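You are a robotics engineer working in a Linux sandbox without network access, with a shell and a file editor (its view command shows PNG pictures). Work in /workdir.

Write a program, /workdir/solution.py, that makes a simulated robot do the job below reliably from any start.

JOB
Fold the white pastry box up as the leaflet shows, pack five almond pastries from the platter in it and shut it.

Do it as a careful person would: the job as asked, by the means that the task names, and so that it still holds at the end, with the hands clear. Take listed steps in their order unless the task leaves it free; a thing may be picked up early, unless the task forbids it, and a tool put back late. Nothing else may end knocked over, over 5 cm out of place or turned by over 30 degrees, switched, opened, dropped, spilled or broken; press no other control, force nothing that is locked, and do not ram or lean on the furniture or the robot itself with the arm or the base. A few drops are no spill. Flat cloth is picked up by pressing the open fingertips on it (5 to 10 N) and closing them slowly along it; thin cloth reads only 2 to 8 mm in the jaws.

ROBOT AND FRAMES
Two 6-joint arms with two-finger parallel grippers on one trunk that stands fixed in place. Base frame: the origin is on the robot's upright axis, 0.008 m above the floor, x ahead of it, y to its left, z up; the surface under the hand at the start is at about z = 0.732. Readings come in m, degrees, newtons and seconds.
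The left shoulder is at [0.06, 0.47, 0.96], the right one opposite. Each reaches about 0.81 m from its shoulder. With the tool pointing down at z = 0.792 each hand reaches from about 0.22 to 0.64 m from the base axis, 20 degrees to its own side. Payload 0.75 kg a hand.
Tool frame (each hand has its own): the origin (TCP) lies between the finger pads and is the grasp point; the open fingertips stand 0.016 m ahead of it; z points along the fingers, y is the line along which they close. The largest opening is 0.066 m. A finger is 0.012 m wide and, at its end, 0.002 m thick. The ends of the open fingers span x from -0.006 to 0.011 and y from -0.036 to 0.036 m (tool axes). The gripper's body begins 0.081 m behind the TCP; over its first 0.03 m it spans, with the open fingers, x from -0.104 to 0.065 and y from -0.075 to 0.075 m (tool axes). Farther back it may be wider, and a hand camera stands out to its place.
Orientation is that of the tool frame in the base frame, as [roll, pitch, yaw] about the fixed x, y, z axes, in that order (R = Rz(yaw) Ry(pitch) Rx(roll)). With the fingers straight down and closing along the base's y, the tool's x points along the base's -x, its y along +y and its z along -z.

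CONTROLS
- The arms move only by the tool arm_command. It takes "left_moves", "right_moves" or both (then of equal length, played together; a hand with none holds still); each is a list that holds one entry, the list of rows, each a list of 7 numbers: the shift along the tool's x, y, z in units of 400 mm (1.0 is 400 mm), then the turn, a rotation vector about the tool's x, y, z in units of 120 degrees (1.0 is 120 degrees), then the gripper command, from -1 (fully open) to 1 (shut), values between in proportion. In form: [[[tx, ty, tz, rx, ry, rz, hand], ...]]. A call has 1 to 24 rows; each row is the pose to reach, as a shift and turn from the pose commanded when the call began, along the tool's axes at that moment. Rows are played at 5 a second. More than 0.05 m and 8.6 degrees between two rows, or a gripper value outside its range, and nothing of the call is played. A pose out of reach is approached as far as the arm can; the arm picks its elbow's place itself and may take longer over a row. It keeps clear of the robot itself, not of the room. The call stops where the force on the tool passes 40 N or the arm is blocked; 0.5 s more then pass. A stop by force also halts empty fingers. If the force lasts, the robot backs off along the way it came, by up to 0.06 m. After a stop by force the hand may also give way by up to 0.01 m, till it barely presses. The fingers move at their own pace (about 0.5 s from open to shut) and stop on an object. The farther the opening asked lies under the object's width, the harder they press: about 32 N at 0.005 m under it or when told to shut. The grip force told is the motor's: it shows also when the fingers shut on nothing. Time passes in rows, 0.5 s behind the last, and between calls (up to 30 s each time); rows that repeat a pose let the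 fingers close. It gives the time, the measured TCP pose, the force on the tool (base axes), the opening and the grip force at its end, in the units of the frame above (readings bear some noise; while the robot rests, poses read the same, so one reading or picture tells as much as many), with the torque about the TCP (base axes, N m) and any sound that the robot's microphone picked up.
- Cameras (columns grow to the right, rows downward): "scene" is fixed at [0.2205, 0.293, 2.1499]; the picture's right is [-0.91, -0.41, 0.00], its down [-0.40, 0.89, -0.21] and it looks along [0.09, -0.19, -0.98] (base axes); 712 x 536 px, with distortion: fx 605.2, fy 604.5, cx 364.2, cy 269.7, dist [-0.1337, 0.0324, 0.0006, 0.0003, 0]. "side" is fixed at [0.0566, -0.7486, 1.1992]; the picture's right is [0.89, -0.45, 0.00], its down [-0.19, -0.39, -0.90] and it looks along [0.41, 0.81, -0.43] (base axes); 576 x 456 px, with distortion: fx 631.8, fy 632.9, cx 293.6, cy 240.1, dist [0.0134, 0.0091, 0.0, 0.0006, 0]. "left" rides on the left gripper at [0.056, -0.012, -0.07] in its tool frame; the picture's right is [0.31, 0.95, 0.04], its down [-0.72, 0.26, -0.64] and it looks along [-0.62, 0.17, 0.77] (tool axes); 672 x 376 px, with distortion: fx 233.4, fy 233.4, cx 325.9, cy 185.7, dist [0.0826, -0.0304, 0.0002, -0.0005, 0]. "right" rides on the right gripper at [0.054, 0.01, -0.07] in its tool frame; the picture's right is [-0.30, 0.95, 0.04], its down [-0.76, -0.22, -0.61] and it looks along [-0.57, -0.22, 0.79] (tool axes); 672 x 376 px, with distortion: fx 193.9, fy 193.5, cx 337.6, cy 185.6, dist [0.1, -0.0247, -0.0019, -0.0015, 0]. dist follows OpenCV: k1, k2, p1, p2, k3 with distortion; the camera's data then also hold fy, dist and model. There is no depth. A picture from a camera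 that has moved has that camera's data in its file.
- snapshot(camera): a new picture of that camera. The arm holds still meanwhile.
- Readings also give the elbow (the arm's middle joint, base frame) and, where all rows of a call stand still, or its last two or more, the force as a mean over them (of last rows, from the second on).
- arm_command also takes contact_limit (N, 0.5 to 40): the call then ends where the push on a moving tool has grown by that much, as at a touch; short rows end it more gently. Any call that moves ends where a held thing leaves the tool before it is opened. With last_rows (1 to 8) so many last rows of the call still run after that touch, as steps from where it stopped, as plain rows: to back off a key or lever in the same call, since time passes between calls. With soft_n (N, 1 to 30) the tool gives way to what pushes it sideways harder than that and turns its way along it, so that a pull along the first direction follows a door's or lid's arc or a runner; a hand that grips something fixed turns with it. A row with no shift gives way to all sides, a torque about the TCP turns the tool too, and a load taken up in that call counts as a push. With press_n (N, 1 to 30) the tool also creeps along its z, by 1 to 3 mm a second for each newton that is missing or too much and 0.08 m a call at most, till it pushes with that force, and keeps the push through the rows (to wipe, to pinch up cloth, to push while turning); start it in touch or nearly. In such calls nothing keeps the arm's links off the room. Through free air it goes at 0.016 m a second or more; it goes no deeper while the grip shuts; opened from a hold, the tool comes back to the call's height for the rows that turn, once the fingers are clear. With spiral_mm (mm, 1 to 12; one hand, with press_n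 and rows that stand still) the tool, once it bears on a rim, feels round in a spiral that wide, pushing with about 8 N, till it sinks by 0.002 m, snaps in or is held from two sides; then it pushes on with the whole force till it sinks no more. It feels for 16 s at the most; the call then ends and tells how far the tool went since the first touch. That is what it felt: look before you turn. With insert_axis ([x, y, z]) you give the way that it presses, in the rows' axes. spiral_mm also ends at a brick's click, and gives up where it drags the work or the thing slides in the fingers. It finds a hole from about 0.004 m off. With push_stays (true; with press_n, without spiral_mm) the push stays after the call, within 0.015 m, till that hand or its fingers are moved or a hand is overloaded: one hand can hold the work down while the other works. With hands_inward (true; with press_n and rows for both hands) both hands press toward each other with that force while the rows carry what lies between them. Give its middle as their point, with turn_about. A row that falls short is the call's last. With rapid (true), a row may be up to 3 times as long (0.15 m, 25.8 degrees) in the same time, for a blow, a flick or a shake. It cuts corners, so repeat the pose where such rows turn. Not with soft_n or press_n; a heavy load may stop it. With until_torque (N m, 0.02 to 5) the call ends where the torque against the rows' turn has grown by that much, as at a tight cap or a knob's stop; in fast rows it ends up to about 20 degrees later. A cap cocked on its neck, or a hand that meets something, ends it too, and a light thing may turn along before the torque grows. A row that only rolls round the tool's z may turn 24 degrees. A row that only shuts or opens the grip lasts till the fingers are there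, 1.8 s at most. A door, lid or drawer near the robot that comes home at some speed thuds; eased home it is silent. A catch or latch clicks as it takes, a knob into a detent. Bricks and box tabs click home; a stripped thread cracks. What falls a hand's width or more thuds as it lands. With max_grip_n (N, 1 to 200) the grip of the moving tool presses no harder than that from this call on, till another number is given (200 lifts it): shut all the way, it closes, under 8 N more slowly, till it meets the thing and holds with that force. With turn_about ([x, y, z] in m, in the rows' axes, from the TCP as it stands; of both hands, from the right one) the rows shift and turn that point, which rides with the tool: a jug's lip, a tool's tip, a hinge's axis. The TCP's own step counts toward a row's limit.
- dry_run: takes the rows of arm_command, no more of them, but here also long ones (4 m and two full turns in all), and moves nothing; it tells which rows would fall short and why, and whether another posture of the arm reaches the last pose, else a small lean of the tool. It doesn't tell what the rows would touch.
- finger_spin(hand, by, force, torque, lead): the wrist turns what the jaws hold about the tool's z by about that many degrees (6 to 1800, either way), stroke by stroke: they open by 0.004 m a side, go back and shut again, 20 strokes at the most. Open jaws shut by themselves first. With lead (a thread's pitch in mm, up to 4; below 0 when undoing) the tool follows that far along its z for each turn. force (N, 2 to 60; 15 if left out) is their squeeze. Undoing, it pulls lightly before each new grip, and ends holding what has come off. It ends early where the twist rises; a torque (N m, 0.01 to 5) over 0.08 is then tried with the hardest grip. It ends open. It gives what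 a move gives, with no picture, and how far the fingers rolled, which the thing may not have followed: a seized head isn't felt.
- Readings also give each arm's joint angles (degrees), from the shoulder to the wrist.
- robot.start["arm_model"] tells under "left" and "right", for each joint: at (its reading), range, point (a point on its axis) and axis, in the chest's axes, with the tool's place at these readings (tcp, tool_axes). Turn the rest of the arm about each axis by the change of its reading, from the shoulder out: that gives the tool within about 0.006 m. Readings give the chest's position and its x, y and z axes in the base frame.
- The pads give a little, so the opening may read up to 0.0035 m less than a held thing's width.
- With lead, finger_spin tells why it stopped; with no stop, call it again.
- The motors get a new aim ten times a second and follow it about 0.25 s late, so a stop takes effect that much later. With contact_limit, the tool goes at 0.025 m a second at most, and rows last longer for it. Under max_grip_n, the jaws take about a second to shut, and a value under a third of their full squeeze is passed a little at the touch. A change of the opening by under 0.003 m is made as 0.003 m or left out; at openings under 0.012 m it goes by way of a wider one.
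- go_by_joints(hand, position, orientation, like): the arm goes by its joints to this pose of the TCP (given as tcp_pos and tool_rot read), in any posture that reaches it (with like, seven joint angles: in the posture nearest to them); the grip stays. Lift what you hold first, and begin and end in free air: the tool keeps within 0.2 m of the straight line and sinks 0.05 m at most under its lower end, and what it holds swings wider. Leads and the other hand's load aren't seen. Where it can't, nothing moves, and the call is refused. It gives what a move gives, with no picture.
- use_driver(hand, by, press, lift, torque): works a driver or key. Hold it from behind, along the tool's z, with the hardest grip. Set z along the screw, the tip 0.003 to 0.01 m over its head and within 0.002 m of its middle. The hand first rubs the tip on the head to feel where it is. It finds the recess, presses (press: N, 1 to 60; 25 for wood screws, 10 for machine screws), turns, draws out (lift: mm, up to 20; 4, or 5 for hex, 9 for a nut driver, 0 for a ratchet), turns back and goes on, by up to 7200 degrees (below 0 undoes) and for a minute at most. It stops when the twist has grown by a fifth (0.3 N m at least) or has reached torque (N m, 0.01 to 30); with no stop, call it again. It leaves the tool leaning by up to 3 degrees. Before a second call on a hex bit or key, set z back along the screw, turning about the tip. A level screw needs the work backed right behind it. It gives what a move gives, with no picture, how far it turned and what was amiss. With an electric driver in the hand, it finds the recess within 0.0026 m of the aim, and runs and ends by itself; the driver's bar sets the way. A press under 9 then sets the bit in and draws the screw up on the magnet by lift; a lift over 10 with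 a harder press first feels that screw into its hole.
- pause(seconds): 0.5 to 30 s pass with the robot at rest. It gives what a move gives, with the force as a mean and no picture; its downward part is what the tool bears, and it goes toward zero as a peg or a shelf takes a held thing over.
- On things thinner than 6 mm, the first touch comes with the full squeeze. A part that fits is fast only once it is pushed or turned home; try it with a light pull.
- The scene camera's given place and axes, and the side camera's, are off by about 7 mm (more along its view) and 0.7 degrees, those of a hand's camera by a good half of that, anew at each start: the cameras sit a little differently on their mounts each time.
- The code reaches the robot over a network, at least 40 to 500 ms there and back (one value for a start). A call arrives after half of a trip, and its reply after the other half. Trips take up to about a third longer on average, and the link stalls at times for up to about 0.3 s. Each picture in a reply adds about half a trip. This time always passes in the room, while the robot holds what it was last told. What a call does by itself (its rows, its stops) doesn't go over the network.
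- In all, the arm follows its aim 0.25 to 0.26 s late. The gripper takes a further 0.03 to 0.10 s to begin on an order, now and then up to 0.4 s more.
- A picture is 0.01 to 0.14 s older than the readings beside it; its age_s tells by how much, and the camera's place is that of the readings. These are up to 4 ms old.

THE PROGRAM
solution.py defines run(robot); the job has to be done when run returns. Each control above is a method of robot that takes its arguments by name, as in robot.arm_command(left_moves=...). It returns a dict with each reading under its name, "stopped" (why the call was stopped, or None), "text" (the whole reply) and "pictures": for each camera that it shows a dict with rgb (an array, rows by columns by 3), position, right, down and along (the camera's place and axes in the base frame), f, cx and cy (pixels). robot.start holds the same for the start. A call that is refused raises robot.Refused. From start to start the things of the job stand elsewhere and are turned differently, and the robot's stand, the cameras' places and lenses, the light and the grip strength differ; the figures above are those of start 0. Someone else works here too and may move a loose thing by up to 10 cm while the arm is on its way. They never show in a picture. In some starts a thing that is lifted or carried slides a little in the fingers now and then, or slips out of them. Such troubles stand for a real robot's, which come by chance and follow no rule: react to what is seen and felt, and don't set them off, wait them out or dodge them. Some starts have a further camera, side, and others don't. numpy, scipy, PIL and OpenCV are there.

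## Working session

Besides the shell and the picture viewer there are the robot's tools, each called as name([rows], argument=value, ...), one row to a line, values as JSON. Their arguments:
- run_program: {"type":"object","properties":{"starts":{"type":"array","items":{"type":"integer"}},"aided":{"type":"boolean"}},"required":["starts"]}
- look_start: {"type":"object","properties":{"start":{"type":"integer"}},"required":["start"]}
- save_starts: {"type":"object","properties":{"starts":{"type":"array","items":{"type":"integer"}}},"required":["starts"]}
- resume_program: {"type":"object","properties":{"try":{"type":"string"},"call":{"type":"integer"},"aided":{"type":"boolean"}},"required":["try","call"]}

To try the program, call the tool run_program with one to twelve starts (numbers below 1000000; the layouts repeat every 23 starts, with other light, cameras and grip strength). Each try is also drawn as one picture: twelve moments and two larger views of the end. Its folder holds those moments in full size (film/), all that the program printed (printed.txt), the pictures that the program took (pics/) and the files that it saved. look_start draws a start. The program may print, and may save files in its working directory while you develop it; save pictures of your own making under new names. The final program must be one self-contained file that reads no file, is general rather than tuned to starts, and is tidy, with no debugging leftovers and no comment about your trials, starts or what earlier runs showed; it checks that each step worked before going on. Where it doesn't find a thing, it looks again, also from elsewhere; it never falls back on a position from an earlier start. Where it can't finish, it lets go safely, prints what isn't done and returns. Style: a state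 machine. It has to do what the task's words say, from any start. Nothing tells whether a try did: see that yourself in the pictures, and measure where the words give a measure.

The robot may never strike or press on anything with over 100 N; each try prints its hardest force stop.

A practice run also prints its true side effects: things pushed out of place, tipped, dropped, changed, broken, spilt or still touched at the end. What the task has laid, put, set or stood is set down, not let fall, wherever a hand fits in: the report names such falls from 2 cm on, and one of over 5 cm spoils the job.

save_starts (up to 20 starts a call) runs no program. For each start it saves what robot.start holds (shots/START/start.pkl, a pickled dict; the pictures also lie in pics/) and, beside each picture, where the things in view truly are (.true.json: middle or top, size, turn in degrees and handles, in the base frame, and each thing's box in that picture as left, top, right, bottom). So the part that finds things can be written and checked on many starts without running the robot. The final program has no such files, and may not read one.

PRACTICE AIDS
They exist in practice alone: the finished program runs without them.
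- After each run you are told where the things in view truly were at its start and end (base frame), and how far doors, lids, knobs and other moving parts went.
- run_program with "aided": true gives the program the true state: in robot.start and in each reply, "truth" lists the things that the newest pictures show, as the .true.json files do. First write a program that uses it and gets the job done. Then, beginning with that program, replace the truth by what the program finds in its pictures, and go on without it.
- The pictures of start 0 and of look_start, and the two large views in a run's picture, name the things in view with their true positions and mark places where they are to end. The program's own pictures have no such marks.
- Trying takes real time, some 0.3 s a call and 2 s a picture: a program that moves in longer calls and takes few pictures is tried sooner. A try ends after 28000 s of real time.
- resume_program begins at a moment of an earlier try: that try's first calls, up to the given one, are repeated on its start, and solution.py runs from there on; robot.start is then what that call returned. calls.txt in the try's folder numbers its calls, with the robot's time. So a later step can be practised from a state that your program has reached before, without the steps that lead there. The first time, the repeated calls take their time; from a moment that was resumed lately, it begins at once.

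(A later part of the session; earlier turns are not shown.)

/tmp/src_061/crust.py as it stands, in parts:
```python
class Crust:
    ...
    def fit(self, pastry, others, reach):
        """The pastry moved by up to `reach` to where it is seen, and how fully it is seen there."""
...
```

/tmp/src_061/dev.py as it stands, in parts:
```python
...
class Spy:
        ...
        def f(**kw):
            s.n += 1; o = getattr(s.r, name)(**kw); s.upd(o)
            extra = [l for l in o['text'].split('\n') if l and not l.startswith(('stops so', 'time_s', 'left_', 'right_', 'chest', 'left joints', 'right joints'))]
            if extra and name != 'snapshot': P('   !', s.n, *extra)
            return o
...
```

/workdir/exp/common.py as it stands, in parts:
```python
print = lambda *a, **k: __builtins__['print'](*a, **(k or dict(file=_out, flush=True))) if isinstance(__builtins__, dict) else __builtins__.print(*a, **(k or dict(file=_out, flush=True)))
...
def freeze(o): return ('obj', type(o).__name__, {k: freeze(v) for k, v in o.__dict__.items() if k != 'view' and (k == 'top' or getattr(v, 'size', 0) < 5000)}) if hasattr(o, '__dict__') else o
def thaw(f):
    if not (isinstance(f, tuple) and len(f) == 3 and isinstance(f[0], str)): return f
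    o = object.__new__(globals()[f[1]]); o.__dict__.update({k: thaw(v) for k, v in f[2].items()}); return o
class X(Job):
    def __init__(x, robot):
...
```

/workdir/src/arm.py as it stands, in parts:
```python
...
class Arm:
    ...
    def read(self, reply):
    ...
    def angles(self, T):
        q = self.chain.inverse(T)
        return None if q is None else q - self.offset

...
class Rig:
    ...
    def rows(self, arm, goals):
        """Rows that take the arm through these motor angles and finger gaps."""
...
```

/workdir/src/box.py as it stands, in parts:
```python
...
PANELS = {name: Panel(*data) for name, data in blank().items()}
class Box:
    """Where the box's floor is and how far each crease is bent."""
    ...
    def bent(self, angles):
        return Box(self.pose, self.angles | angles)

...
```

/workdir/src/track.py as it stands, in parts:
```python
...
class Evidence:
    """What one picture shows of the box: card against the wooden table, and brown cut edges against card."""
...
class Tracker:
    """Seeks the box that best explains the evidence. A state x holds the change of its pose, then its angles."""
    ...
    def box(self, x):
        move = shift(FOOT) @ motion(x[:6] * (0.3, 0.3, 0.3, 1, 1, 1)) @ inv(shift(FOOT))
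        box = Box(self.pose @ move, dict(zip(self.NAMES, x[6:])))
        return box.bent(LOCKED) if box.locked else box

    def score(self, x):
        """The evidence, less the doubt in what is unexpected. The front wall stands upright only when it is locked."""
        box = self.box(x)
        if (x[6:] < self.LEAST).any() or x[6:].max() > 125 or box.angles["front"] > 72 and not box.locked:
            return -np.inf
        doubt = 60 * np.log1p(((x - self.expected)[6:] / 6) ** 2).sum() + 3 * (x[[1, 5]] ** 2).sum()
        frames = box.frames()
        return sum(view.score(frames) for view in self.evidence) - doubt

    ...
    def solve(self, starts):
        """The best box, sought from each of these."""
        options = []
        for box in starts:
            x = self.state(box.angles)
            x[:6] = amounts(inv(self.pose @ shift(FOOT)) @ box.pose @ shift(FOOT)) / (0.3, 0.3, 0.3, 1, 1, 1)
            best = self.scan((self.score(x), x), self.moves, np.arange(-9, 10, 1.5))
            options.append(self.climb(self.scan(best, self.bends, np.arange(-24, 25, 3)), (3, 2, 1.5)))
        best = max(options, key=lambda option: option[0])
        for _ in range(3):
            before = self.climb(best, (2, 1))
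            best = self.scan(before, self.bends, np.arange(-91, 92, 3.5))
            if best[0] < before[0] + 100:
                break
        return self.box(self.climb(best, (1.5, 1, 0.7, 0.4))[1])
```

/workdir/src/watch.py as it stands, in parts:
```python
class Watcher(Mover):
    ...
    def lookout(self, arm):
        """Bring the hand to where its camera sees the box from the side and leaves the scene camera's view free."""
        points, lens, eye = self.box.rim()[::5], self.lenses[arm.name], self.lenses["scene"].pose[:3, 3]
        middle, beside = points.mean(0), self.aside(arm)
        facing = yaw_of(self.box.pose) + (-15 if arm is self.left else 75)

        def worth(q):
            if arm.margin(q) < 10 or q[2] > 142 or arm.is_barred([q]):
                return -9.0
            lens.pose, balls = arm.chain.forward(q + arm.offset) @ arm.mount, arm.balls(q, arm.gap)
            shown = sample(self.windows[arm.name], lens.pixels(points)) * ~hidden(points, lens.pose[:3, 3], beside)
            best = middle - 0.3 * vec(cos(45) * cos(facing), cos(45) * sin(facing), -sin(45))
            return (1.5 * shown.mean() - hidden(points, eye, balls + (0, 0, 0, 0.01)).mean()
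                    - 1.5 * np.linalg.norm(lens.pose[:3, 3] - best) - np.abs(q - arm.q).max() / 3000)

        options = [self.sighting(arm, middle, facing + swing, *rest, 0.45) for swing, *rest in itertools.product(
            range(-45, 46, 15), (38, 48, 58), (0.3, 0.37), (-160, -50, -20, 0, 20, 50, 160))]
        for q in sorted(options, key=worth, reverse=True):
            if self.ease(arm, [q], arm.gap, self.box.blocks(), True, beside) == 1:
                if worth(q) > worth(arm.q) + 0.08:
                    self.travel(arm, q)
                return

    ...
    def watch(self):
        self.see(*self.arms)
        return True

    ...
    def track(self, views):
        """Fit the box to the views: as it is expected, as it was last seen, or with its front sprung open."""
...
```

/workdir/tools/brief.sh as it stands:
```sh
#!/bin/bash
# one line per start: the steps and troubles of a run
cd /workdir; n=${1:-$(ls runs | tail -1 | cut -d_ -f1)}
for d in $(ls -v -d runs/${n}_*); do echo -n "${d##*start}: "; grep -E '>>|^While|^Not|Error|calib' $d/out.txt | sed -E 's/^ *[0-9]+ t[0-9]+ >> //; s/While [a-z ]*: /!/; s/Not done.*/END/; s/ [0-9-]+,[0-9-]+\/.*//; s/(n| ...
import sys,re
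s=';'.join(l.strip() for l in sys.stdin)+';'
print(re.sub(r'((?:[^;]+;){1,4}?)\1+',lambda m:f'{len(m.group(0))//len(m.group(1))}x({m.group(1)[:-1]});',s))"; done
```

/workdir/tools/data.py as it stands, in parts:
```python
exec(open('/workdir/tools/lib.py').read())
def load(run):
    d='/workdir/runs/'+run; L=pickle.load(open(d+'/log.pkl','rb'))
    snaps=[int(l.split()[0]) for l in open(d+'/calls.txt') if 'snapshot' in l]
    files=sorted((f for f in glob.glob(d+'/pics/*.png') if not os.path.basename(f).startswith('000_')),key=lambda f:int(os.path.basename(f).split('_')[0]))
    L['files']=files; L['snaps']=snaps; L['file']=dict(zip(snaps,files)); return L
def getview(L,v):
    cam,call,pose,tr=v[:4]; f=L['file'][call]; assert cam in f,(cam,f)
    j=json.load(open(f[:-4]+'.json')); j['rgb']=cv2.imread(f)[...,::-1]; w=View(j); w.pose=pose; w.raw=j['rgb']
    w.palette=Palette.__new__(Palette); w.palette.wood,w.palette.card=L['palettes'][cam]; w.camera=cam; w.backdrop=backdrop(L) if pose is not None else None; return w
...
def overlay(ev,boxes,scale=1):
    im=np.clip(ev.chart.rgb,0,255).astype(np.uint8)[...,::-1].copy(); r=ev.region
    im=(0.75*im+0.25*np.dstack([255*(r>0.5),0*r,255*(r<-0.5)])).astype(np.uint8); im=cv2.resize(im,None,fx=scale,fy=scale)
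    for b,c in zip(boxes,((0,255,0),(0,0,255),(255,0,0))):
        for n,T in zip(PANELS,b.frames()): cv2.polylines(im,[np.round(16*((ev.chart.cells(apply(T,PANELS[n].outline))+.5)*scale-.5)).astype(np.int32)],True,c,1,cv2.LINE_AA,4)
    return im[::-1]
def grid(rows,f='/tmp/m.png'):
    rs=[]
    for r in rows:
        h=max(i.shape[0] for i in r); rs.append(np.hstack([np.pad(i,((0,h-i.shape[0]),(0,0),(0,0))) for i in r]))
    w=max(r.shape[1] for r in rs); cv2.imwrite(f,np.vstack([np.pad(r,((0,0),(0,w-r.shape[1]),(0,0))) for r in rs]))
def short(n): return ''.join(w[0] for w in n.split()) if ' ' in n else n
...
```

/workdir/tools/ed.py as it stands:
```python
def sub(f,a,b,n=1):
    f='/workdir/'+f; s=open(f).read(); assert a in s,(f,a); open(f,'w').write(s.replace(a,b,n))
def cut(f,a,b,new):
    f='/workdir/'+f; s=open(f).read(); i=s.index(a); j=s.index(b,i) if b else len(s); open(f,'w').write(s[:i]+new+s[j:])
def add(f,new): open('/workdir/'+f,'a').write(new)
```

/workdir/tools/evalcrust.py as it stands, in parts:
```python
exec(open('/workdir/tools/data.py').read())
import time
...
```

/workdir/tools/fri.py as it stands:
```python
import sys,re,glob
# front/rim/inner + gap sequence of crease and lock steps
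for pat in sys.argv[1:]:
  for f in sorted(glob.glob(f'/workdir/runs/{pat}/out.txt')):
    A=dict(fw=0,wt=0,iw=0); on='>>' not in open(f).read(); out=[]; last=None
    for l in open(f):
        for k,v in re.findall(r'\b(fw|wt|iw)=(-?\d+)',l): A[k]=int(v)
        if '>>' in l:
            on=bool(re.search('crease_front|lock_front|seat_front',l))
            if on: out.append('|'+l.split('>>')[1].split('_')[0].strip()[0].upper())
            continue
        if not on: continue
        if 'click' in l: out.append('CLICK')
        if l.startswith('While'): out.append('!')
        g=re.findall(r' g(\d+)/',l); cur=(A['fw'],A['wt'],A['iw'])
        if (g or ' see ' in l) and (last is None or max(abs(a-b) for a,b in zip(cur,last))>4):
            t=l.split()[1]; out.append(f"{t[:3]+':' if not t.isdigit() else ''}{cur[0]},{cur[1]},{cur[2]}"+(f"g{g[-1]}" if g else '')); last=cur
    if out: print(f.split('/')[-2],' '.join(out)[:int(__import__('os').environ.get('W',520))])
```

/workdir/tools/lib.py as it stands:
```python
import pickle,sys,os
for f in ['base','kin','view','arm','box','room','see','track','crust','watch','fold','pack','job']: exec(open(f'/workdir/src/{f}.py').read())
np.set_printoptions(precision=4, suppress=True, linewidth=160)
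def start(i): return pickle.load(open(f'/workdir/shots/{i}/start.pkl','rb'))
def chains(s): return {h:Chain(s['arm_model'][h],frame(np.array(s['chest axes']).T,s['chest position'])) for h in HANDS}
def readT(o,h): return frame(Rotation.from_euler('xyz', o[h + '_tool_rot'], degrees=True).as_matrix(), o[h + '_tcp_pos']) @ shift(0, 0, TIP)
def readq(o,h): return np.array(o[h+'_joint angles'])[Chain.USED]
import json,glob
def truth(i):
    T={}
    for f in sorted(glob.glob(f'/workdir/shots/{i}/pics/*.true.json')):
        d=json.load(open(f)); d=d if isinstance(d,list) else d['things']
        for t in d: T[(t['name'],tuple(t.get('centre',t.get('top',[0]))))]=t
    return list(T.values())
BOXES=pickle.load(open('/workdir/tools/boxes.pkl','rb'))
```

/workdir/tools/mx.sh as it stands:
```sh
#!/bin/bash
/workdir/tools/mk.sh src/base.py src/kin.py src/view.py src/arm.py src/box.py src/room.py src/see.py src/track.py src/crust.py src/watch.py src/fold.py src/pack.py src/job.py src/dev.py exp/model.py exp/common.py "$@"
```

```bash
cd /workdir && cat > tools/show.py <<'E'
"""show.py RUN CALL [scale]: overlay fit (red) / truth (green) of the look at CALL -> /tmp/m.png"""
exec(open('/workdir/tools/data.py').read())
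run=sys.argv[1].replace('_','_start'); L=load(run); rows=[]
for c in sys.argv[2].split(','):
    e=[e for e in L['log'] if e['kind']=='track' and e['call']<=int(c)][-1]; fit=Box(*e['fit']); tr=Box(*e.get('box',e['fit']))
    print(e['call'],{short(n):round(a) for n,a in fit.angles.items() if abs(a)>3})
    rows.append([overlay(Evidence(getview(L,v),[fit]),[tr,fit],float(sys.argv[3]) if len(sys.argv)>3 else 1) for v in e['views']])
grid(rows)
E
python3 - <<'E'
import pickle
L=pickle.load(open('/workdir/runs/063_start2/log.pkl','rb'))
print([(e['call'],round(e['fit'][1]['far back ear'])) for e in L['log'] if e['kind']=='track'])
E
head -3 runs/063_start2/calls.txt; ls runs/063_start2/pics | head -5; ls runs/063_start2/pics/*.png | wc -l; grep -c snapshot runs/063_start2/calls.txt
```

```text
[(8, 77), (25, 76), (42, 75), (53, 75), (73, 74), (88, 71), (103, 71), (118, 70), (133, 70), (148, 70), (163, 70), (178, 70), (193, 69), (208, 70), (223, 69), (238, 66)]
1 3.3 s go_by_joints
2 6.6 s go_by_joints
3 7.0 s snapshot
215_right.json
215_right.png
216_scene.json
216_scene.png
217_left.json
67
124
```

```bash
cd /workdir && python3 - <<'E'
exec(open('/workdir/tools/ed.py').read())
sub('tools/data.py',"    L['files']=files;","    if len(files)<len(snaps): snaps=[c-snaps[-len(files)]+1 for c in snaps[-len(files):]]\n    if 'frozen' in L: L['backdrop']=thaw(L['frozen'])\n    L['files']=files;")
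sub('tools/data.py',"def load(run):","""def thaw(f):
    if not (isinstance(f, tuple) and len(f) == 3 and isinstance(f[0], str)): return f
    o = object.__new__(globals()[f[1]]); o.__dict__.update({k: thaw(v) for k, v in f[2].items()}); return o
def load(run):""")
E
python3 tools/show.py 063_2 73 1
```

```text
73 {'flap': 6, 'ns': 90, 'nfe': 84, 'nbe': 88, 'fs': 87, 'ffe': 83, 'fbe': 74}Traceback (most recent call last):
  File "/workdir/tools/show.py", line 7, in <module>
    rows.append([overlay(Evidence(getview(L,v),[fit]),[tr,fit],float(sys.argv[3]) if len(sys.argv)>3 else 1) for v in e['views']])
                                  ~~~~~~~^^^^^
  File "<string>", line 13, in getview
KeyError: 71
```

View /tmp/m.png

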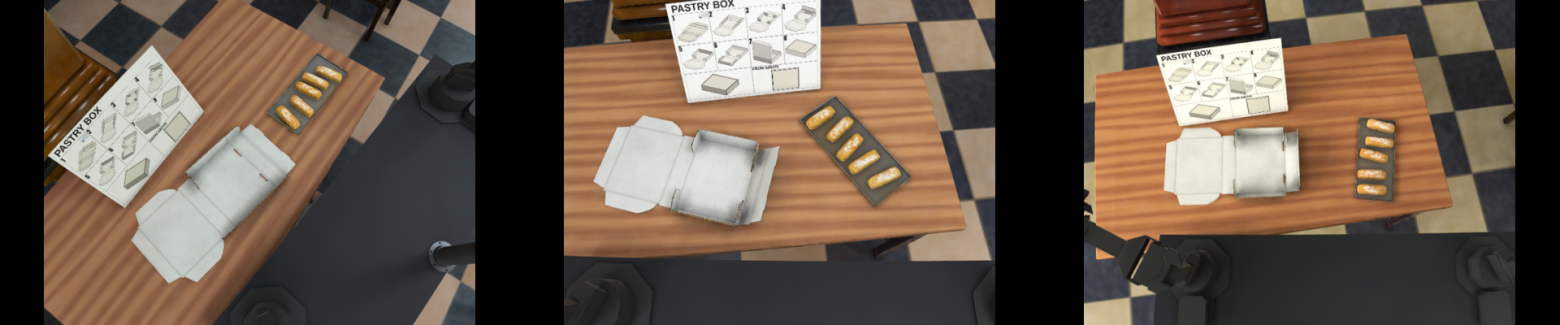

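```bash
cd /workdir && python3 - <<'E'
exec(open('/workdir/tools/ed.py').read())
sub('tools/data.py',"snaps=[c-snaps[-len(files)]+1 for c in snaps[-len(files):]]","snaps=[c-snaps[-len(files)] for c in snaps[-len(files):]]")
E
python3 tools/show.py 063_2 73 1 && echo ok
```

```text
73 {'flap': 6, 'ns': 90, 'nfe': 84, 'nbe': 88, 'fs': 87, 'ffe': 83, 'fbe': 74}
ok
```

View /tmp/m.png

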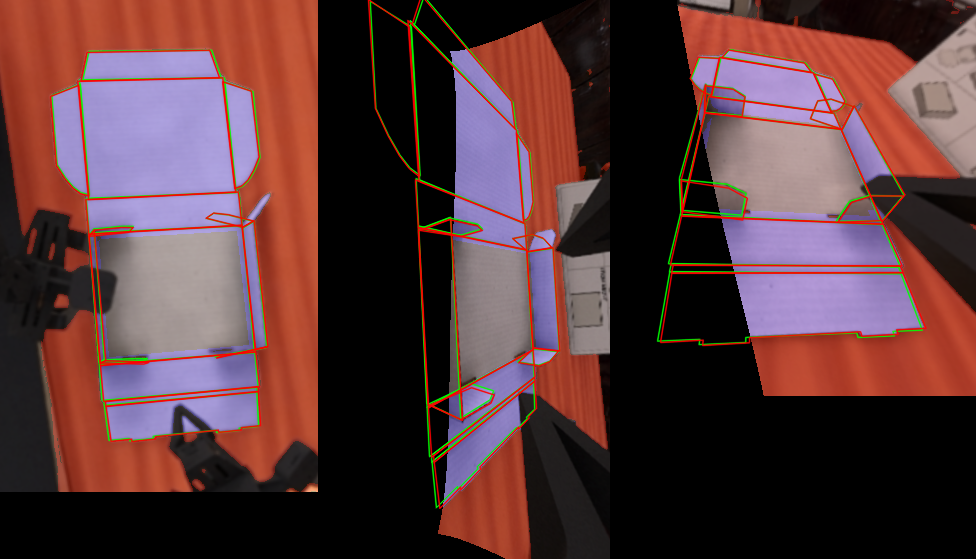

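```bash
cd /workdir && python3 - <<'E'
exec(open('/workdir/tools/ed.py').read())
sub('src/track.py',"np.arange(-91, 92, 3.5)","np.arange(-140, 141, 3.5)")
sub('src/track.py','''        box = self.box(x)
        if (x[6:] < self.LEAST).any() or x[6:].max() > 125 or box.angles["front"] > 72 and not box.locked:
            return -np.inf
''','''        box = (x[6:] >= self.LEAST).all() and x[6:].max() < 125 and self.box(x)
        if not box or box.angles["front"] > 72 and not box.locked:
            return -np.inf
''')
sub('src/watch.py',"facing + swing, *rest, 0.45) for swing","facing + swing, *rest) for swing")
sub('src/watch.py',"(-160, -50, -20, 0, 20, 50, 160))]","(-160, -50, -20, 0, 20, 50, 160), (0.15, 0.45))]")
E
cat > /tmp/t.py <<'E'
exec(open('/workdir/tools/data.py').read())
import time
for k,c in ((1,195),(2,177),(3,191),(4,183),(6,211),(8,210)):
    L=load(f'062_start{k}'); e=[e for e in L['log'] if e['call']==c][-1]; out=[]
    for ear in (-37,0):
        b=Box(*e['guess']).bent({n:ear for n in PANELS if n.endswith(' ear')}); t=time.time()
        f=Tracker([Evidence(getview(L,v),[b]) for v in e['views']],b).solve([b]); out.append([round(a) for n,a in f.angles.items() if n.endswith(' ear')])
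    print(k,*out,round(time.time()-t,1))
E
OMP_NUM_THREADS=1 python3 /tmp/t.py; tools/mx.sh exp/state.py exp/all.py
```

```text
1 [-33, -32, -41, -40] [-33, -30, -40, -41] 2.3
2 [-38, -37, -45, -41] [-39, -36, -44, -43] 2.2
3 [-39, -40, -35, -36] [-38, -39, -38, -36] 3.4
4 [-40, -38, -34, -33] [-40, -38, -34, -31] 2.2
6 [-42, -39, -39, -39] [-42, -40, -40, -38] 2.4
8 [-37, -35, -39, -40] [-36, -36, -39, -40] 3.7
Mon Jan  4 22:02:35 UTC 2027
```

run_program(starts=[0,2,5,7,9], aided=true)

```text
start 0: the program ran to its end; ended at 1954 s after 835 calls; force stops 1, the hardest at 40 N; side effects: none; picture: runs/064_start0/film.png
truly, at the start (base frame, m): white pastry box middle [0.383, 0.141, 0.733], turned 4.0 degrees; almond pastry middle [0.38, -0.292, 0.748], turned 89.0 degrees; white pastry box inside top [0.383, 0.143, 0.735], turned 4.0 degrees; almond pastry middle [0.617, -0.201, 0.748], turned -63.0 degrees; almond pastry middle [0.546, -0.241, 0.748], turned -82.0 degrees; almond pastry middle [0.492, -0.282, 0.748], turned -80.0 degrees; almond pastry middle [0.43, -0.302, 0.748], turned -100.0 degrees; white pastry box front wall middle [0.391, 0.025, 0.733], turned to -0.0 degrees (shut 90.0, open 0.0); white pastry box wall top middle [0.392, -0.003, 0.733], turned to -0.0 degrees (shut 90.0, open 0.0); platter middle [0.496, -0.267, 0.736], turned 110.0 degrees; white pastry box left side middle [0.247, 0.132, 0.733], turned to 0.0 degrees (shut 90.0, open 0.0); white pastry box left front ear middle [0.255, 0.015, 0.733], turned to -0.0 degrees (shut 90.0, open 0.0); white pastry box inner wall middle [0.394, -0.03, 0.733], turned to -0.0 degrees (shut 90.0, open 0.0); white pastry box back wall middle [0.375, 0.257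, 0.733], turned to -0.0 degrees (shut 90.0, open 0.0); white pastry box right side middle [0.519, 0.15, 0.733], turned to 0.0 degrees (shut 90.0, open 0.0); white pastry box right front ear middle [0.526, 0.033, 0.733], turned to -0.0 degrees (shut 90.0, open 0.0)
truly, at the end (base frame, m): white pastry box middle [0.384, 0.063, 0.733], turned 1.0 degrees; almond pastry middle [0.384, 0.124, 0.747], turned 0.0 degrees; white pastry box inside top [0.384, 0.065, 0.735], turned 1.0 degrees; almond pastry middle [0.452, 0.045, 0.747], turned -90.0 degrees; almond pastry middle [0.407, 0.045, 0.747], turned -90.0 degrees; almond pastry middle [0.361, 0.041, 0.747], turned 90.0 degrees; almond pastry middle [0.317, 0.04, 0.747], turned -89.0 degrees
truly, parts that move: white pastry box front wall turns from 90 (shut) to 0 (open) degrees: -0 at the start, -0.2 to 90.6 on the way, 89.4 at the end; white pastry box wall top turns from 90 (shut) to 0 (open) degrees: -0 at the start, -0.1 to 103.7 on the way, 91.7 at the end; white pastry box left side turns from 90 (shut) to 0 (open) degrees: 0 at the start, 0 to 160.8 on the way, 90.4 at the end; white pastry box left front ear turns from 90 (shut) to 0 (open) degrees: -0 at the start, -73.7 to 146.1 on the way, 89.6 at the end; white pastry box inner wall turns from 90 (shut) to 0 (open) degrees: -0 at the start, -0 to 110.2 on the way, 87.4 at the end; white pastry box back wall turns from 90 (shut) to 0 (open) degrees: -0 at the start, -1.8 to 90.5 on the way, 87.5 at the end; white pastry box right side turns from 90 (shut) to 0 (open) degrees: 0 at the start, 0 to 160.1 on the way, 90.4 at the end; white pastry box right front ear turns from 90 (shut) to 0 (open) degrees: -0 at the start, -70.3 to 143 on the way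, 89.6 at the end

start 2: the program ran to its end; ended at 1791 s after 701 calls; force stops 0; side effects: none; picture: runs/064_start2/film.png
truly, at the start (base frame, m): white pastry box middle [0.411, 0.2, 0.741], turned 0.0 degrees; almond pastry middle [0.442, -0.242, 0.756], turned -24.0 degrees; white pastry box inside top [0.411, 0.201, 0.743], turned 0.0 degrees; almond pastry middle [0.414, -0.311, 0.756], turned 137.0 degrees; almond pastry middle [0.486, -0.195, 0.756], turned -28.0 degrees; almond pastry middle [0.548, -0.107, 0.756], turned -23.0 degrees; almond pastry middle [0.532, -0.158, 0.756], turned 157.0 degrees; white pastry box left front ear middle [0.274, 0.083, 0.741], turned to -0.0 degrees (shut 90.0, open 0.0); white pastry box front wall middle [0.41, 0.083, 0.741], turned to -0.0 degrees (shut 90.0, open 0.0); white pastry box wall top middle [0.41, 0.055, 0.741], turned to -0.0 degrees (shut 90.0, open 0.0); white pastry box left side middle [0.275, 0.201, 0.741], turned to 0.0 degrees (shut 90.0, open 0.0); white pastry box inner wall middle [0.41, 0.028, 0.741], turned to -0.0 degrees (shut 90.0, open 0.0); platter middle [0.49, -0.202, 0.745], turned 145.0 degrees; white pastry box left back ear middle [0.276, 0.316, 0.741], turned to 0.0 degrees (shut 90.0, open 0.0); white pastry box back wall middle [0.412, 0.316, 0.741], turned to -0.0 degrees (shut 90.0, open 0.0); white pastry box right front ear middle [0.546, 0.081, 0.741], turned to -0.0 degrees (shut 90.0, open 0.0)
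truly, at the end (base frame, m): white pastry box middle [0.383, 0.12, 0.741], turned -9.0 degrees; almond pastry middle [0.395, 0.174, 0.754], turned -11.0 degrees; white pastry box inside top [0.384, 0.122, 0.743], turned -9.0 degrees; almond pastry middle [0.453, 0.097, 0.754], turned -102.0 degrees; almond pastry middle [0.407, 0.101, 0.754], turned -98.0 degrees; almond pastry middle [0.362, 0.111, 0.754], turned -97.0 degrees; almond pastry middle [0.316, 0.114, 0.754], turned 82.0 degrees
truly, parts that move: white pastry box left front ear turns from 90 (shut) to 0 (open) degrees: -0 at the start, -70.1 to 149.7 on the way, 89.6 at the end; white pastry box front wall turns from 90 (shut) to 0 (open) degrees: -0 at the start, -0.7 to 90.6 on the way, 89.4 at the end; white pastry box wall top turns from 90 (shut) to 0 (open) degrees: -0 at the start, -0.1 to 105.2 on the way, 93.4 at the end; white pastry box left side turns from 90 (shut) to 0 (open) degrees: 0 at the start, -0.3 to 159.7 on the way, 89.6 at the end; white pastry box inner wall turns from 90 (shut) to 0 (open) degrees: -0 at the start, -0 to 109.4 on the way, 85.7 at the end; white pastry box left back ear turns from 90 (shut) to 0 (open) degrees: 0 at the start, -70.5 to 151.2 on the way, 88.6 at the end; white pastry box back wall turns from 90 (shut) to 0 (open) degrees: -0 at the start, -4.7 to 90.5 on the way, 35.6 at the end; white pastry box right front ear turns from 90 (shut) to 0 (open) degrees: -0 at the start, -72.6 to 142.1 on the way, 89.6 at the end

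start 5: the program ran to its end; ended at 1190 s after 534 calls; force stops 5, the hardest at 40 N; side effects: none; picture: runs/064_start5/film.png
truly, at the start (base frame, m): white pastry box middle [0.445, 0.221, 0.751], turned -2.0 degrees; almond pastry middle [0.448, -0.207, 0.766], turned 11.0 degrees; white pastry box inside top [0.445, 0.223, 0.752], turned -2.0 degrees; almond pastry middle [0.435, -0.314, 0.766], turned -165.0 degrees; almond pastry middle [0.426, -0.142, 0.766], turned -3.0 degrees; almond pastry middle [0.435, -0.075, 0.766], turned 173.0 degrees; almond pastry middle [0.454, -0.255, 0.766], turned -166.0 degrees; white pastry box left front ear middle [0.305, 0.108, 0.751], turned to -0.0 degrees (shut 90.0, open 0.0); white pastry box left side middle [0.309, 0.225, 0.751], turned to 0.0 degrees (shut 90.0, open 0.0); white pastry box front wall middle [0.441, 0.105, 0.751], turned to -0.0 degrees (shut 90.0, open 0.0); white pastry box wall top middle [0.44, 0.077, 0.751], turned to -0.0 degrees (shut 90.0, open 0.0); white pastry box inner wall middle [0.439, 0.05, 0.751], turned to -0.0 degrees (shut 90.0, open 0.0); platter middle [0.445, -0.207, 0.755], turned 4.0 degrees; white pastry box left back ear middle [0.313, 0.341, 0.751], turned to 0.0 degrees (shut 90.0, open 0.0); white pastry box back wall middle [0.449, 0.337, 0.751], turned to -0.0 degrees (shut 90.0, open 0.0); white pastry box right front ear middle [0.577, 0.099, 0.751], turned to -0.0 degrees (shut 90.0, open 0.0)
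truly, at the end (base frame, m): white pastry box middle [0.393, 0.118, 0.751], turned -5.0 degrees; almond pastry middle [0.448, -0.207, 0.766], turned 11.0 degrees; white pastry box inside top [0.393, 0.12, 0.752], turned -5.0 degrees; almond pastry middle [0.435, -0.314, 0.766], turned -165.0 degrees; almond pastry middle [0.426, -0.142, 0.766], turned -3.0 degrees; almond pastry middle [0.435, -0.075, 0.766], turned 173.0 degrees; almond pastry middle [0.454, -0.255, 0.766], turned -166.0 degrees
truly, parts that move: white pastry box left front ear turns from 90 (shut) to 0 (open) degrees: -0 at the start, -73.2 to 150 on the way, 89.6 at the end; white pastry box left side turns from 90 (shut) to 0 (open) degrees: 0 at the start, -0.1 to 160.7 on the way, 90 at the end; white pastry box front wall turns from 90 (shut) to 0 (open) degrees: -0 at the start, -1.1 to 90.6 on the way, 89.4 at the end; white pastry box wall top turns from 90 (shut) to 0 (open) degrees: -0 at the start, -0.1 to 102.9 on the way, 90.9 at the end; white pastry box inner wall turns from 90 (shut) to 0 (open) degrees: -0 at the start, -0 to 110.6 on the way, 88.3 at the end; white pastry box left back ear turns from 90 (shut) to 0 (open) degrees: 0 at the start, -73.6 to 152.8 on the way, 88.2 at the end; white pastry box back wall turns from 90 (shut) to 0 (open) degrees: -0 at the start, -2.8 to 1 on the way, -0.1 at the end; white pastry box right front ear turns from 90 (shut) to 0 (open) degrees: -0 at the start, -69.9 to 138.8 on the way, 89.6 at the end

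start 7: the program ran to its end; ended at 1611 s after 720 calls; force stops 0; side effects: none; picture: runs/064_start7/film.png
truly, at the start (base frame, m): white pastry box middle [0.444, 0.232, 0.741], turned 12.0 degrees; almond pastry middle [0.62, -0.166, 0.755], turned -108.0 degrees; white pastry box inside top [0.444, 0.234, 0.742], turned 12.0 degrees; almond pastry middle [0.498, -0.151, 0.755], turned -117.0 degrees; almond pastry middle [0.568, -0.132, 0.755], turned 87.0 degrees; almond pastry middle [0.445, -0.142, 0.755], turned 66.0 degrees; almond pastry middle [0.679, -0.165, 0.755], turned 59.0 degrees; white pastry box front wall middle [0.469, 0.118, 0.741], turned to -0.0 degrees (shut 90.0, open 0.0); white pastry box left front ear middle [0.336, 0.088, 0.741], turned to -0.0 degrees (shut 90.0, open 0.0); white pastry box wall top middle [0.475, 0.091, 0.741], turned to -0.0 degrees (shut 90.0, open 0.0); white pastry box left side middle [0.311, 0.203, 0.741], turned to 0.0 degrees (shut 90.0, open 0.0); white pastry box inner wall middle [0.481, 0.064, 0.741], turned to -0.0 degrees (shut 90.0, open 0.0); white pastry box right front ear middle [0.602, 0.146, 0.741], turned to -0.0 degrees (shut 90.0, open 0.0); white pastry box left back ear middle [0.287, 0.316, 0.741], turned to 0.0 degrees (shut 90.0, open 0.0); white pastry box back wall middle [0.42, 0.346, 0.741], turned to -0.0 degrees (shut 90.0, open 0.0); white pastry box right side middle [0.578, 0.261, 0.741], turned to 0.0 degrees (shut 90.0, open 0.0)
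truly, at the end (base frame, m): white pastry box middle [0.41, 0.082, 0.741], turned 12.0 degrees; almond pastry middle [0.389, 0.142, 0.754], turned 10.0 degrees; white pastry box inside top [0.409, 0.083, 0.742], turned 12.0 degrees; almond pastry middle [0.478, 0.086, 0.754], turned -80.0 degrees; almond pastry middle [0.433, 0.067, 0.754], turned 101.0 degrees; almond pastry middle [0.388, 0.058, 0.754], turned -79.0 degrees; almond pastry middle [0.347, 0.043, 0.754], turned -76.0 degrees
truly, parts that move: white pastry box front wall turns from 90 (shut) to 0 (open) degrees: -0 at the start, -1.6 to 90.5 on the way, 89.4 at the end; white pastry box left front ear turns from 90 (shut) to 0 (open) degrees: -0 at the start, -69 to 152.8 on the way, 89.6 at the end; white pastry box wall top turns from 90 (shut) to 0 (open) degrees: -0 at the start, -0.1 to 105.4 on the way, 92.9 at the end; white pastry box left side turns from 90 (shut) to 0 (open) degrees: 0 at the start, -0.1 to 159.4 on the way, 89.5 at the end; white pastry box inner wall turns from 90 (shut) to 0 (open) degrees: -0 at the start, -0 to 108.1 on the way, 86.2 at the end; white pastry box right front ear turns from 90 (shut) to 0 (open) degrees: -0 at the start, -72.5 to 143.5 on the way, 89.6 at the end; white pastry box left back ear turns from 90 (shut) to 0 (open) degrees: 0 at the start, -69.4 to 154.5 on the way, 89.4 at the end; white pastry box back wall turns from 90 (shut) to 0 (open) degrees: -0 at the start, -3.8 to 90.5 on the way, 87.5 at the end

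start 9: the program ran to its end; ended at 1865 s after 860 calls; force stops 1, the hardest at 40 N; side effects: none; picture: runs/064_start9/film.png
truly, at the start (base frame, m): white pastry box middle [0.339, 0.092, 0.748], turned 8.0 degrees; almond pastry middle [0.554, -0.187, 0.763], turned -58.0 degrees; white pastry box inside top [0.338, 0.094, 0.75], turned 8.0 degrees; almond pastry middle [0.47, -0.284, 0.763], turned 137.0 degrees; almond pastry middle [0.516, -0.244, 0.763], turned -59.0 degrees; almond pastry middle [0.334, -0.388, 0.763], turned -51.0 degrees; almond pastry middle [0.392, -0.343, 0.763], turned -65.0 degrees; white pastry box front wall middle [0.355, -0.023, 0.748], turned to -0.0 degrees (shut 90.0, open 0.0); white pastry box wall top middle [0.359, -0.05, 0.748], turned to -0.0 degrees (shut 90.0, open 0.0); white pastry box inner wall middle [0.363, -0.077, 0.748], turned to -0.0 degrees (shut 90.0, open 0.0); white pastry box right front ear middle [0.49, -0.005, 0.748], turned to -0.0 degrees (shut 90.0, open 0.0); white pastry box right side middle [0.473, 0.112, 0.748], turned to 0.0 degrees (shut 90.0, open 0.0); white pastry box left front ear middle [0.221, -0.043, 0.748], turned to -0.0 degrees (shut 90.0, open 0.0); white pastry box left side middle [0.204, 0.073, 0.748], turned to 0.0 degrees (shut 90.0, open 0.0); white pastry box back wall middle [0.322, 0.207, 0.748], turned to -0.0 degrees (shut 90.0, open 0.0); white pastry box right back ear middle [0.457, 0.226, 0.748], turned to 0.0 degrees (shut 90.0, open 0.0)
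truly, at the end (base frame, m): white pastry box middle [0.365, 0.076, 0.748], turned 0.0 degrees; almond pastry middle [0.363, 0.139, 0.762], turned 1.0 degrees; white pastry box inside top [0.365, 0.078, 0.75], turned 0.0 degrees; almond pastry middle [0.429, 0.058, 0.762], turned -90.0 degrees; almond pastry middle [0.384, 0.059, 0.762], turned -89.0 degrees; almond pastry middle [0.341, 0.058, 0.762], turned 91.0 degrees; almond pastry middle [0.334, -0.383, 0.763], turned -51.0 degrees
truly, parts that move: white pastry box front wall turns from 90 (shut) to 0 (open) degrees: -0 at the start, -0.8 to 90.6 on the way, 89.4 at the end; white pastry box wall top turns from 90 (shut) to 0 (open) degrees: -0 at the start, -0.1 to 107.1 on the way, 92.3 at the end; white pastry box inner wall turns from 90 (shut) to 0 (open) degrees: -0 at the start, -0 to 109.7 on the way, 86.9 at the end; white pastry box right front ear turns from 90 (shut) to 0 (open) degrees: -0 at the start, -70.7 to 143.6 on the way, 89.6 at the end; white pastry box right side turns from 90 (shut) to 0 (open) degrees: 0 at the start, 0 to 160.2 on the way, 90.6 at the end; white pastry box left front ear turns from 90 (shut) to 0 (open) degrees: -0 at the start, -75.3 to 152.4 on the way, 89.6 at the end; white pastry box left side turns from 90 (shut) to 0 (open) degrees: 0 at the start, -0.2 to 161.3 on the way, 90.5 at the end; white pastry box back wall turns from 90 (shut) to 0 (open) degrees: -0 at the start, -7.4 to 90.5 on the way, 42 at the end
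```

```bash
cd /workdir && cp -r src /tmp/src_064; sed -i 's/s\/twist_ear \/T\/;/s\/twist_ear \/T\/; s\/press_over \/P\/; s\/_front\/\/; s\/move_pastry\/MP\/; s\/fold_aloft \/A\/; s\/stopped in row [0-9]* .(l|r)[a-z]* hand.: the force.*\/force \\1\/;/' tools/brief.sh; tools/brief.sh 064 | cut -c1-620; W=260 python3 tools/fri.py '064*'
```

```text
0: [ 0.3 3.6 2.5 -1.6];2x(Lnb;drag);Lnb;Rn;3x(drag;Rn;Lfb);Rn;Rf;Rn;Uf;Rn;drag;Rn;Un;Pn;Pf;drag;Pf;Tfb;Tnb;drag;Tnb;Tnf;drag;Tnf;Tff;drag;Tff;raise;drag;raise;crease;drag;crease;lock;drag;lock;!force l;lock;drag;lock;seat;take;Af wing;An wing;Aflap;Pn wing;drag;Pn wing;Pf wing;drag;Pf wing;lift_lid;stand_lid;MP;!box has been moved;4x(MP);shut_lid;2x(!box doesn't look as it should);
2: [-0.2 -0.1 0.5 -1.1];Lnb;Rn;Un;Pn;Lfb;Rf;Uf;Pf;Tfb;Tnb;drag;Tnb;Tnf;Tff;drag;Tff;raise;crease;lock;drag;lock;seat;take;Af wing;An wing;Aflap;Pn wing;drag;Pn wing;Pf wing;drag;lift_lid;stand_lid;MP;!box has been moved;4x(MP);shut_lid;drag;shut_lid;3x(!box doesn't look as it should);END;
5: [ 0.6 -0.1 5.2 -0.3];Lnb;Rn;Un;Pn;Lfb;drag;Lfb;Rf;Uf;Pf;Tfb;Tnb;Tnf;Tff;raise;crease;2x(lock;drag;lock;!force l);3x(lock;!force l);2x(lock);drag;lock;seat;END;
7: [ 0.5 -3.8 -0.6 1.6];2x(Lnb);Rn;Un;Pn;Lfb;drag;Lfb;Rf;Uf;Pf;Tfb;Tnb;drag;Tnb;Tnf;drag;Tnf;Tff;raise;crease;lock;drag;lock;seat;take;Af wing;An wing;Aflap;Pn wing;drag;Pn wing;Pf wing;drag;lift_lid;stand_lid;3x(MP);!pastry is not where it was;3x(MP);shut_lid;!box doesn't look as it should;
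9: [ 0.3 -3. 0.7 0. ];2x(Lnb;drag);Lnb;Rn;Un;Pn;Lfb;drag;Lfb;Rf;Uf;Pf;Tfb;Tnb;drag;Tnb;Tnf;Tff;drag;Tff;raise;!force l;raise;crease;lock;drag;lock;seat;take;Af wing;An wing;Aflap;Pn wing;Pf wing;drag;lift_lid;stand_lid;4x(MP);6x(!no further pastry is in sight and in reach);!pastry is not where it was;6x(MP;!pastry miss);END;
064_start0 |C |C pin:59,3,1g3 cre:25,100,8g2 see:34,61,1 |L |L sto:90,69,1g52 87,90,5g51 90,98,10g49 90,98,27g44 ! see:51,61,17 |L |L sto:89,61,17g50 86,78,20g50 90,86,22g47 90,97,28g43 90,98,40g34 90,97,60g22 hom:91,89,71g20 squ:91,70,110g9 CLICK hom:91,80,100g10 |S top
064_start2 |C pin:56,3,1g4 cre:22,103,7g3 see:33,62,1 |L |L sto:88,71,1g53 84,93,5g51 86,93,17g48 90,98,24g45 90,98,29g39 90,98,47g32 90,98,54g25 90,97,60g21 squ:90,94,66g17 hom:90,88,72g21 hom:90,82,82g19 low:90,92,68g27 squ:90,71,109g9 CLICK hom:90,80,100g12 |S top:90,
064_start5 |C pin:55,7,3g3 cre:26,100,8g2 see:36,60,1 |L |L sto:90,68,1g52 86,90,5g52 90,97,8g49 90,97,25g44 90,97,32g37 90,97,39g33 ! see:52,60,20 |L |L sto:88,60,20g50 81,80,24g50 90,86,25g47 90,96,30g44 90,97,37g36 ! see:52,60,22 |L sto:86,63,22g50 81,81,27g50 90,87,2
064_start7 |C pin:55,1,1g3 cre:23,105,5g3 see:33,62,2 |L |L sto:88,70,2g51 88,91,5g51 88,98,16g48 88,98,32g42 90,98,43g33 90,98,52g26 90,98,58g22 squ:89,98,63g18 hom:90,90,69g21 squ:89,90,74g17 hom:90,83,80g20 low:89,92,67g27 squ:89,72,108g9 CLICK hom:90,81,100g11 |S top
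064_start9 |C pin:60,4,1g3 cre:22,106,6g2 see:33,63,1 |L |L sto:90,68,1g52 86,88,4g51 90,94,4g49 90,98,13g46 90,98,23g44 90,98,28g38 90,98,38g30 90,98,45g27 90,98,58g21 squ:90,97,64g16 hom:90,90,70g19 squ:90,70,110g9 CLICK hom:90,87,94g10 |S
```

View /workdir/runs/064_start0/film.png

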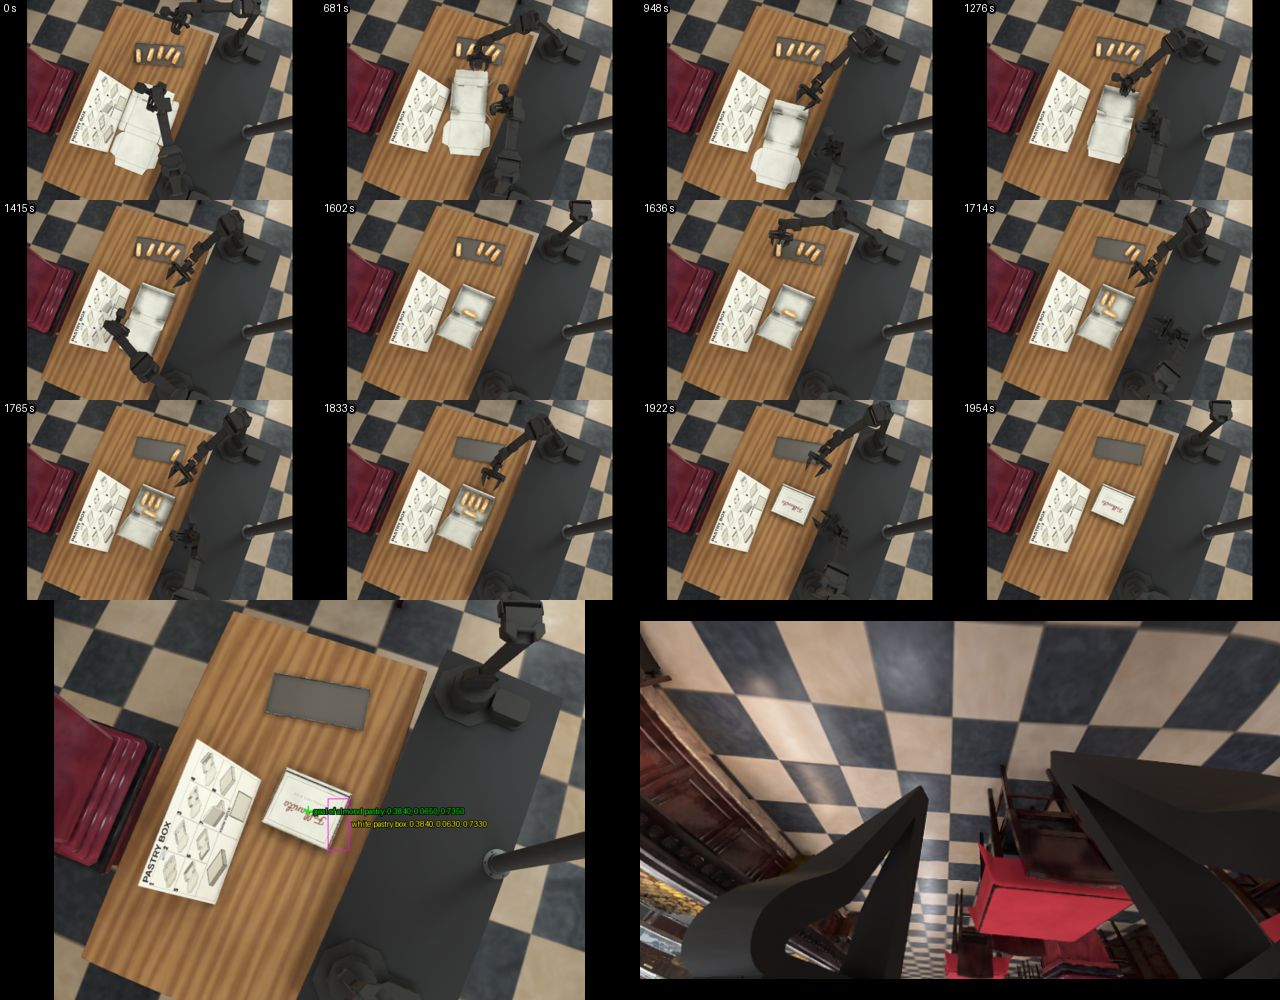

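```bash
cd /workdir && f() { sed -E 's/ [lr][fb]e=-?[0-9]+//g; s/\(the readings.*//; s/the force on the tool passed its limit at//' | cut -c1-${1:-125}; }; echo "== 5"; awk '/>> lock_front/{n++} n>=2&&n<=4' runs/064_start5/out.txt | grep -v While | f | head -26; echo "== 9"; awk '/>> raise_front/{n++} n==1' runs/064_start9/out.txt | grep -v While | f;  echo "== 2"; awk '/>> shut_lid/{n++} n>=1' runs/064_start2/out.txt | f 150 | head -24
```

```text
== 5
319 t727 >> lock_front
327 stood r0,-72,54 e0,1,3 F-6,-13,3 g52/0 B358,118,751 12/0 fw=90 wt=68
328 9 5 N 181 r-6,-73,40 e-6,0,-8 F-5,-12,4 g52/0  fw=86 iw=5 rs=89 wt=90
329 9 6 N 198 r-6,-70,34 e-6,0,-7 F-7,-18,5 g49/0  fw=90 iw=8 wt=97
330 9 6 N 216 r-6,-72,28 e-6,-2,-7 F-12,-30,8 g44/5 B358,119,751 12/0 iw=25
331 9 7 N 221 r-3,-74,27 e-3,-1,3 F-13,-32,13 g37/8 B359,120,751 13/0 iw=32
332 9 7 N 227 r-1,-76,25 e-1,-1,3 F1,-6,10 g33/6 B360,121,751 13/0 iw=39
   ! 333 stopped in row 4 (left hand):  40 N 
344 see m0.009 d0,0,0 ffe-5 inner-15 rim+12 B359,121,751 13/0 fw=52 iw=20 wt=60
344 t780 >> lock_front
344 t780 >> drag 388,114/-5 near side
350 towed l-68,62,32 e-1,0,0 F0,-3,4 g2/33 B386,111,752 -5/0 
358 see m0.011 d0,1,-1 inner-14 rim+13 B386,111,751 -5/0 
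358 t814 >> lock_front
365 stood r0,-72,50 e0,1,0 F-6,-15,5 g50/2 B387,111,751 -5/0 fw=88
366 9 5 N 183 r-4,-75,39 e-4,-2,-8 F-4,-13,4 g50/0  fw=81 iw=24 wt=80
367 9 7 N 200 r-5,-69,33 e-5,0,-7 F-5,-17,4 g47/1  fw=90 iw=25 wt=86
368 9 6 N 217 r-5,-72,27 e-5,-1,-7 F-10,-29,7 g44/4  iw=30 wt=96
369 9 7 N 224 r-3,-75,25 e-3,-1,1 F1,5,6 g36/10  iw=37 wt=97
   ! 370 stopped in row 1 (left hand):  40 N 
382 see m0.011 d0,0,-1 inner-12 rim+11 B388,114,751 -5/0 fw=52 iw=22 wt=60
== 9
301 t618 >> raise_front
308 under l-111,7,44 e0,5,-2 F4,0,-4 g2/31 r-66,-196,-1 e4,-9,-5 F-6,-18,4 g0/24 B369,185,752 -1/1 
   ! 309 stopped in row 6 (left hand):  40 N 
319 see m0.009 d0,1,-1 B371,186,748 -2/0 
== 2
635 t1610 >> shut_lid
635 t1610 >> drag 351,107/6 near side
639 towed l-109,-97,33 e-1,3,1 F-2,10,11 g2/23 B350,113,741 6/0 
648 see m0.018 d0,0,-1  
648 t1638 >> shut_lid
657 half l-43,38,88 e2,0,3 F-5,6,6 g40/0 r-45,-99,35 e0,0,-1 F-5,-8,5 g40/0 B350,112,741 7/0 bw=90 l=56
661 taken l-44,38,86 e1,0,0 F-4,6,3 g40/0 r-45,-66,109 e0,0,-2 F7,16,0 g46/0  l=66 lf=50
662 backed l-45,99,35 e0,1,0 F-5,4,4 g40/0 r-45,-66,109 e0,0,-2 F7,15,0 g46/0  
663 tuck 68 80 l-44,99,34 e1,1,0 F-3,4,5 g40/0 r-46,-64,95 e-1,-1,-5 F7,11,-1 g38/2  bw=88 l=73 lf=78
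664 tuck 70 95 l-44,99,34 e1,1,-1 F-5,10,3 g40/0 r-46,-61,89 e-1,1,-4 F8,8,-2 g36/2  l=76 lf=97
665 tuck 73 102 l-45,99,34 e0,1,-1 F-7,10,4 g40/0 r-46,-61,81 e-1,2,-3 F8,5,-2 g34/2  l=79 lf=108
666 tuck 76 102 l-44,99,34 e1,1,-1 F-6,10,4 g40/0 r-47,-61,77 e-2,4,1 F1,-4,5 g34/1 B349,111,741 6/0 l=81 lf=112
667 off l-44,98,35 e1,0,0 F-2,0,4 g40/0 r-47,-80,78 e-2,5,4 F-6,-8,5 g51/2 B349,108,741 7/0 bw=86 lf=88
668 down 83 l-44,98,35 e1,0,0 F-2,0,5 g40/0 r-46,-79,78 e-1,7,14 F-1,2,20 g50/0 B349,107,741 8/0 
669 down 87 l-44,98,35 e1,0,0 F-1,-1,5 g40/0 r-45,-77,76 e0,11,24 F-3,0,25 g50/0 B349,108,741 8/0 iw=87
670 down 90 l-44,98,35 e1,0,0 F-2,0,4 g40/0 r-43,-75,76 e2,13,31 F-4,-5,30 g50/0 B350,109,741 7/0 wt=93
673 left off B351,109,741 7/0 
681 see m0.171 d-2,6,-11 flap-17 B347,97,741 9/0 bw=83 iw=86 l=65 lf=62
While shutting the box: the box doesn't look as it should
690 see m0.936 d-4,10,138 B383,120,741 -9/0 bw=36 l=35 lf=49
While shutting the box: the box doesn't look as it should
699 see m0.590 d0,4,133 lid+55  
While shutting the box: the box doesn't look as it should
Not done: shutting the box
```

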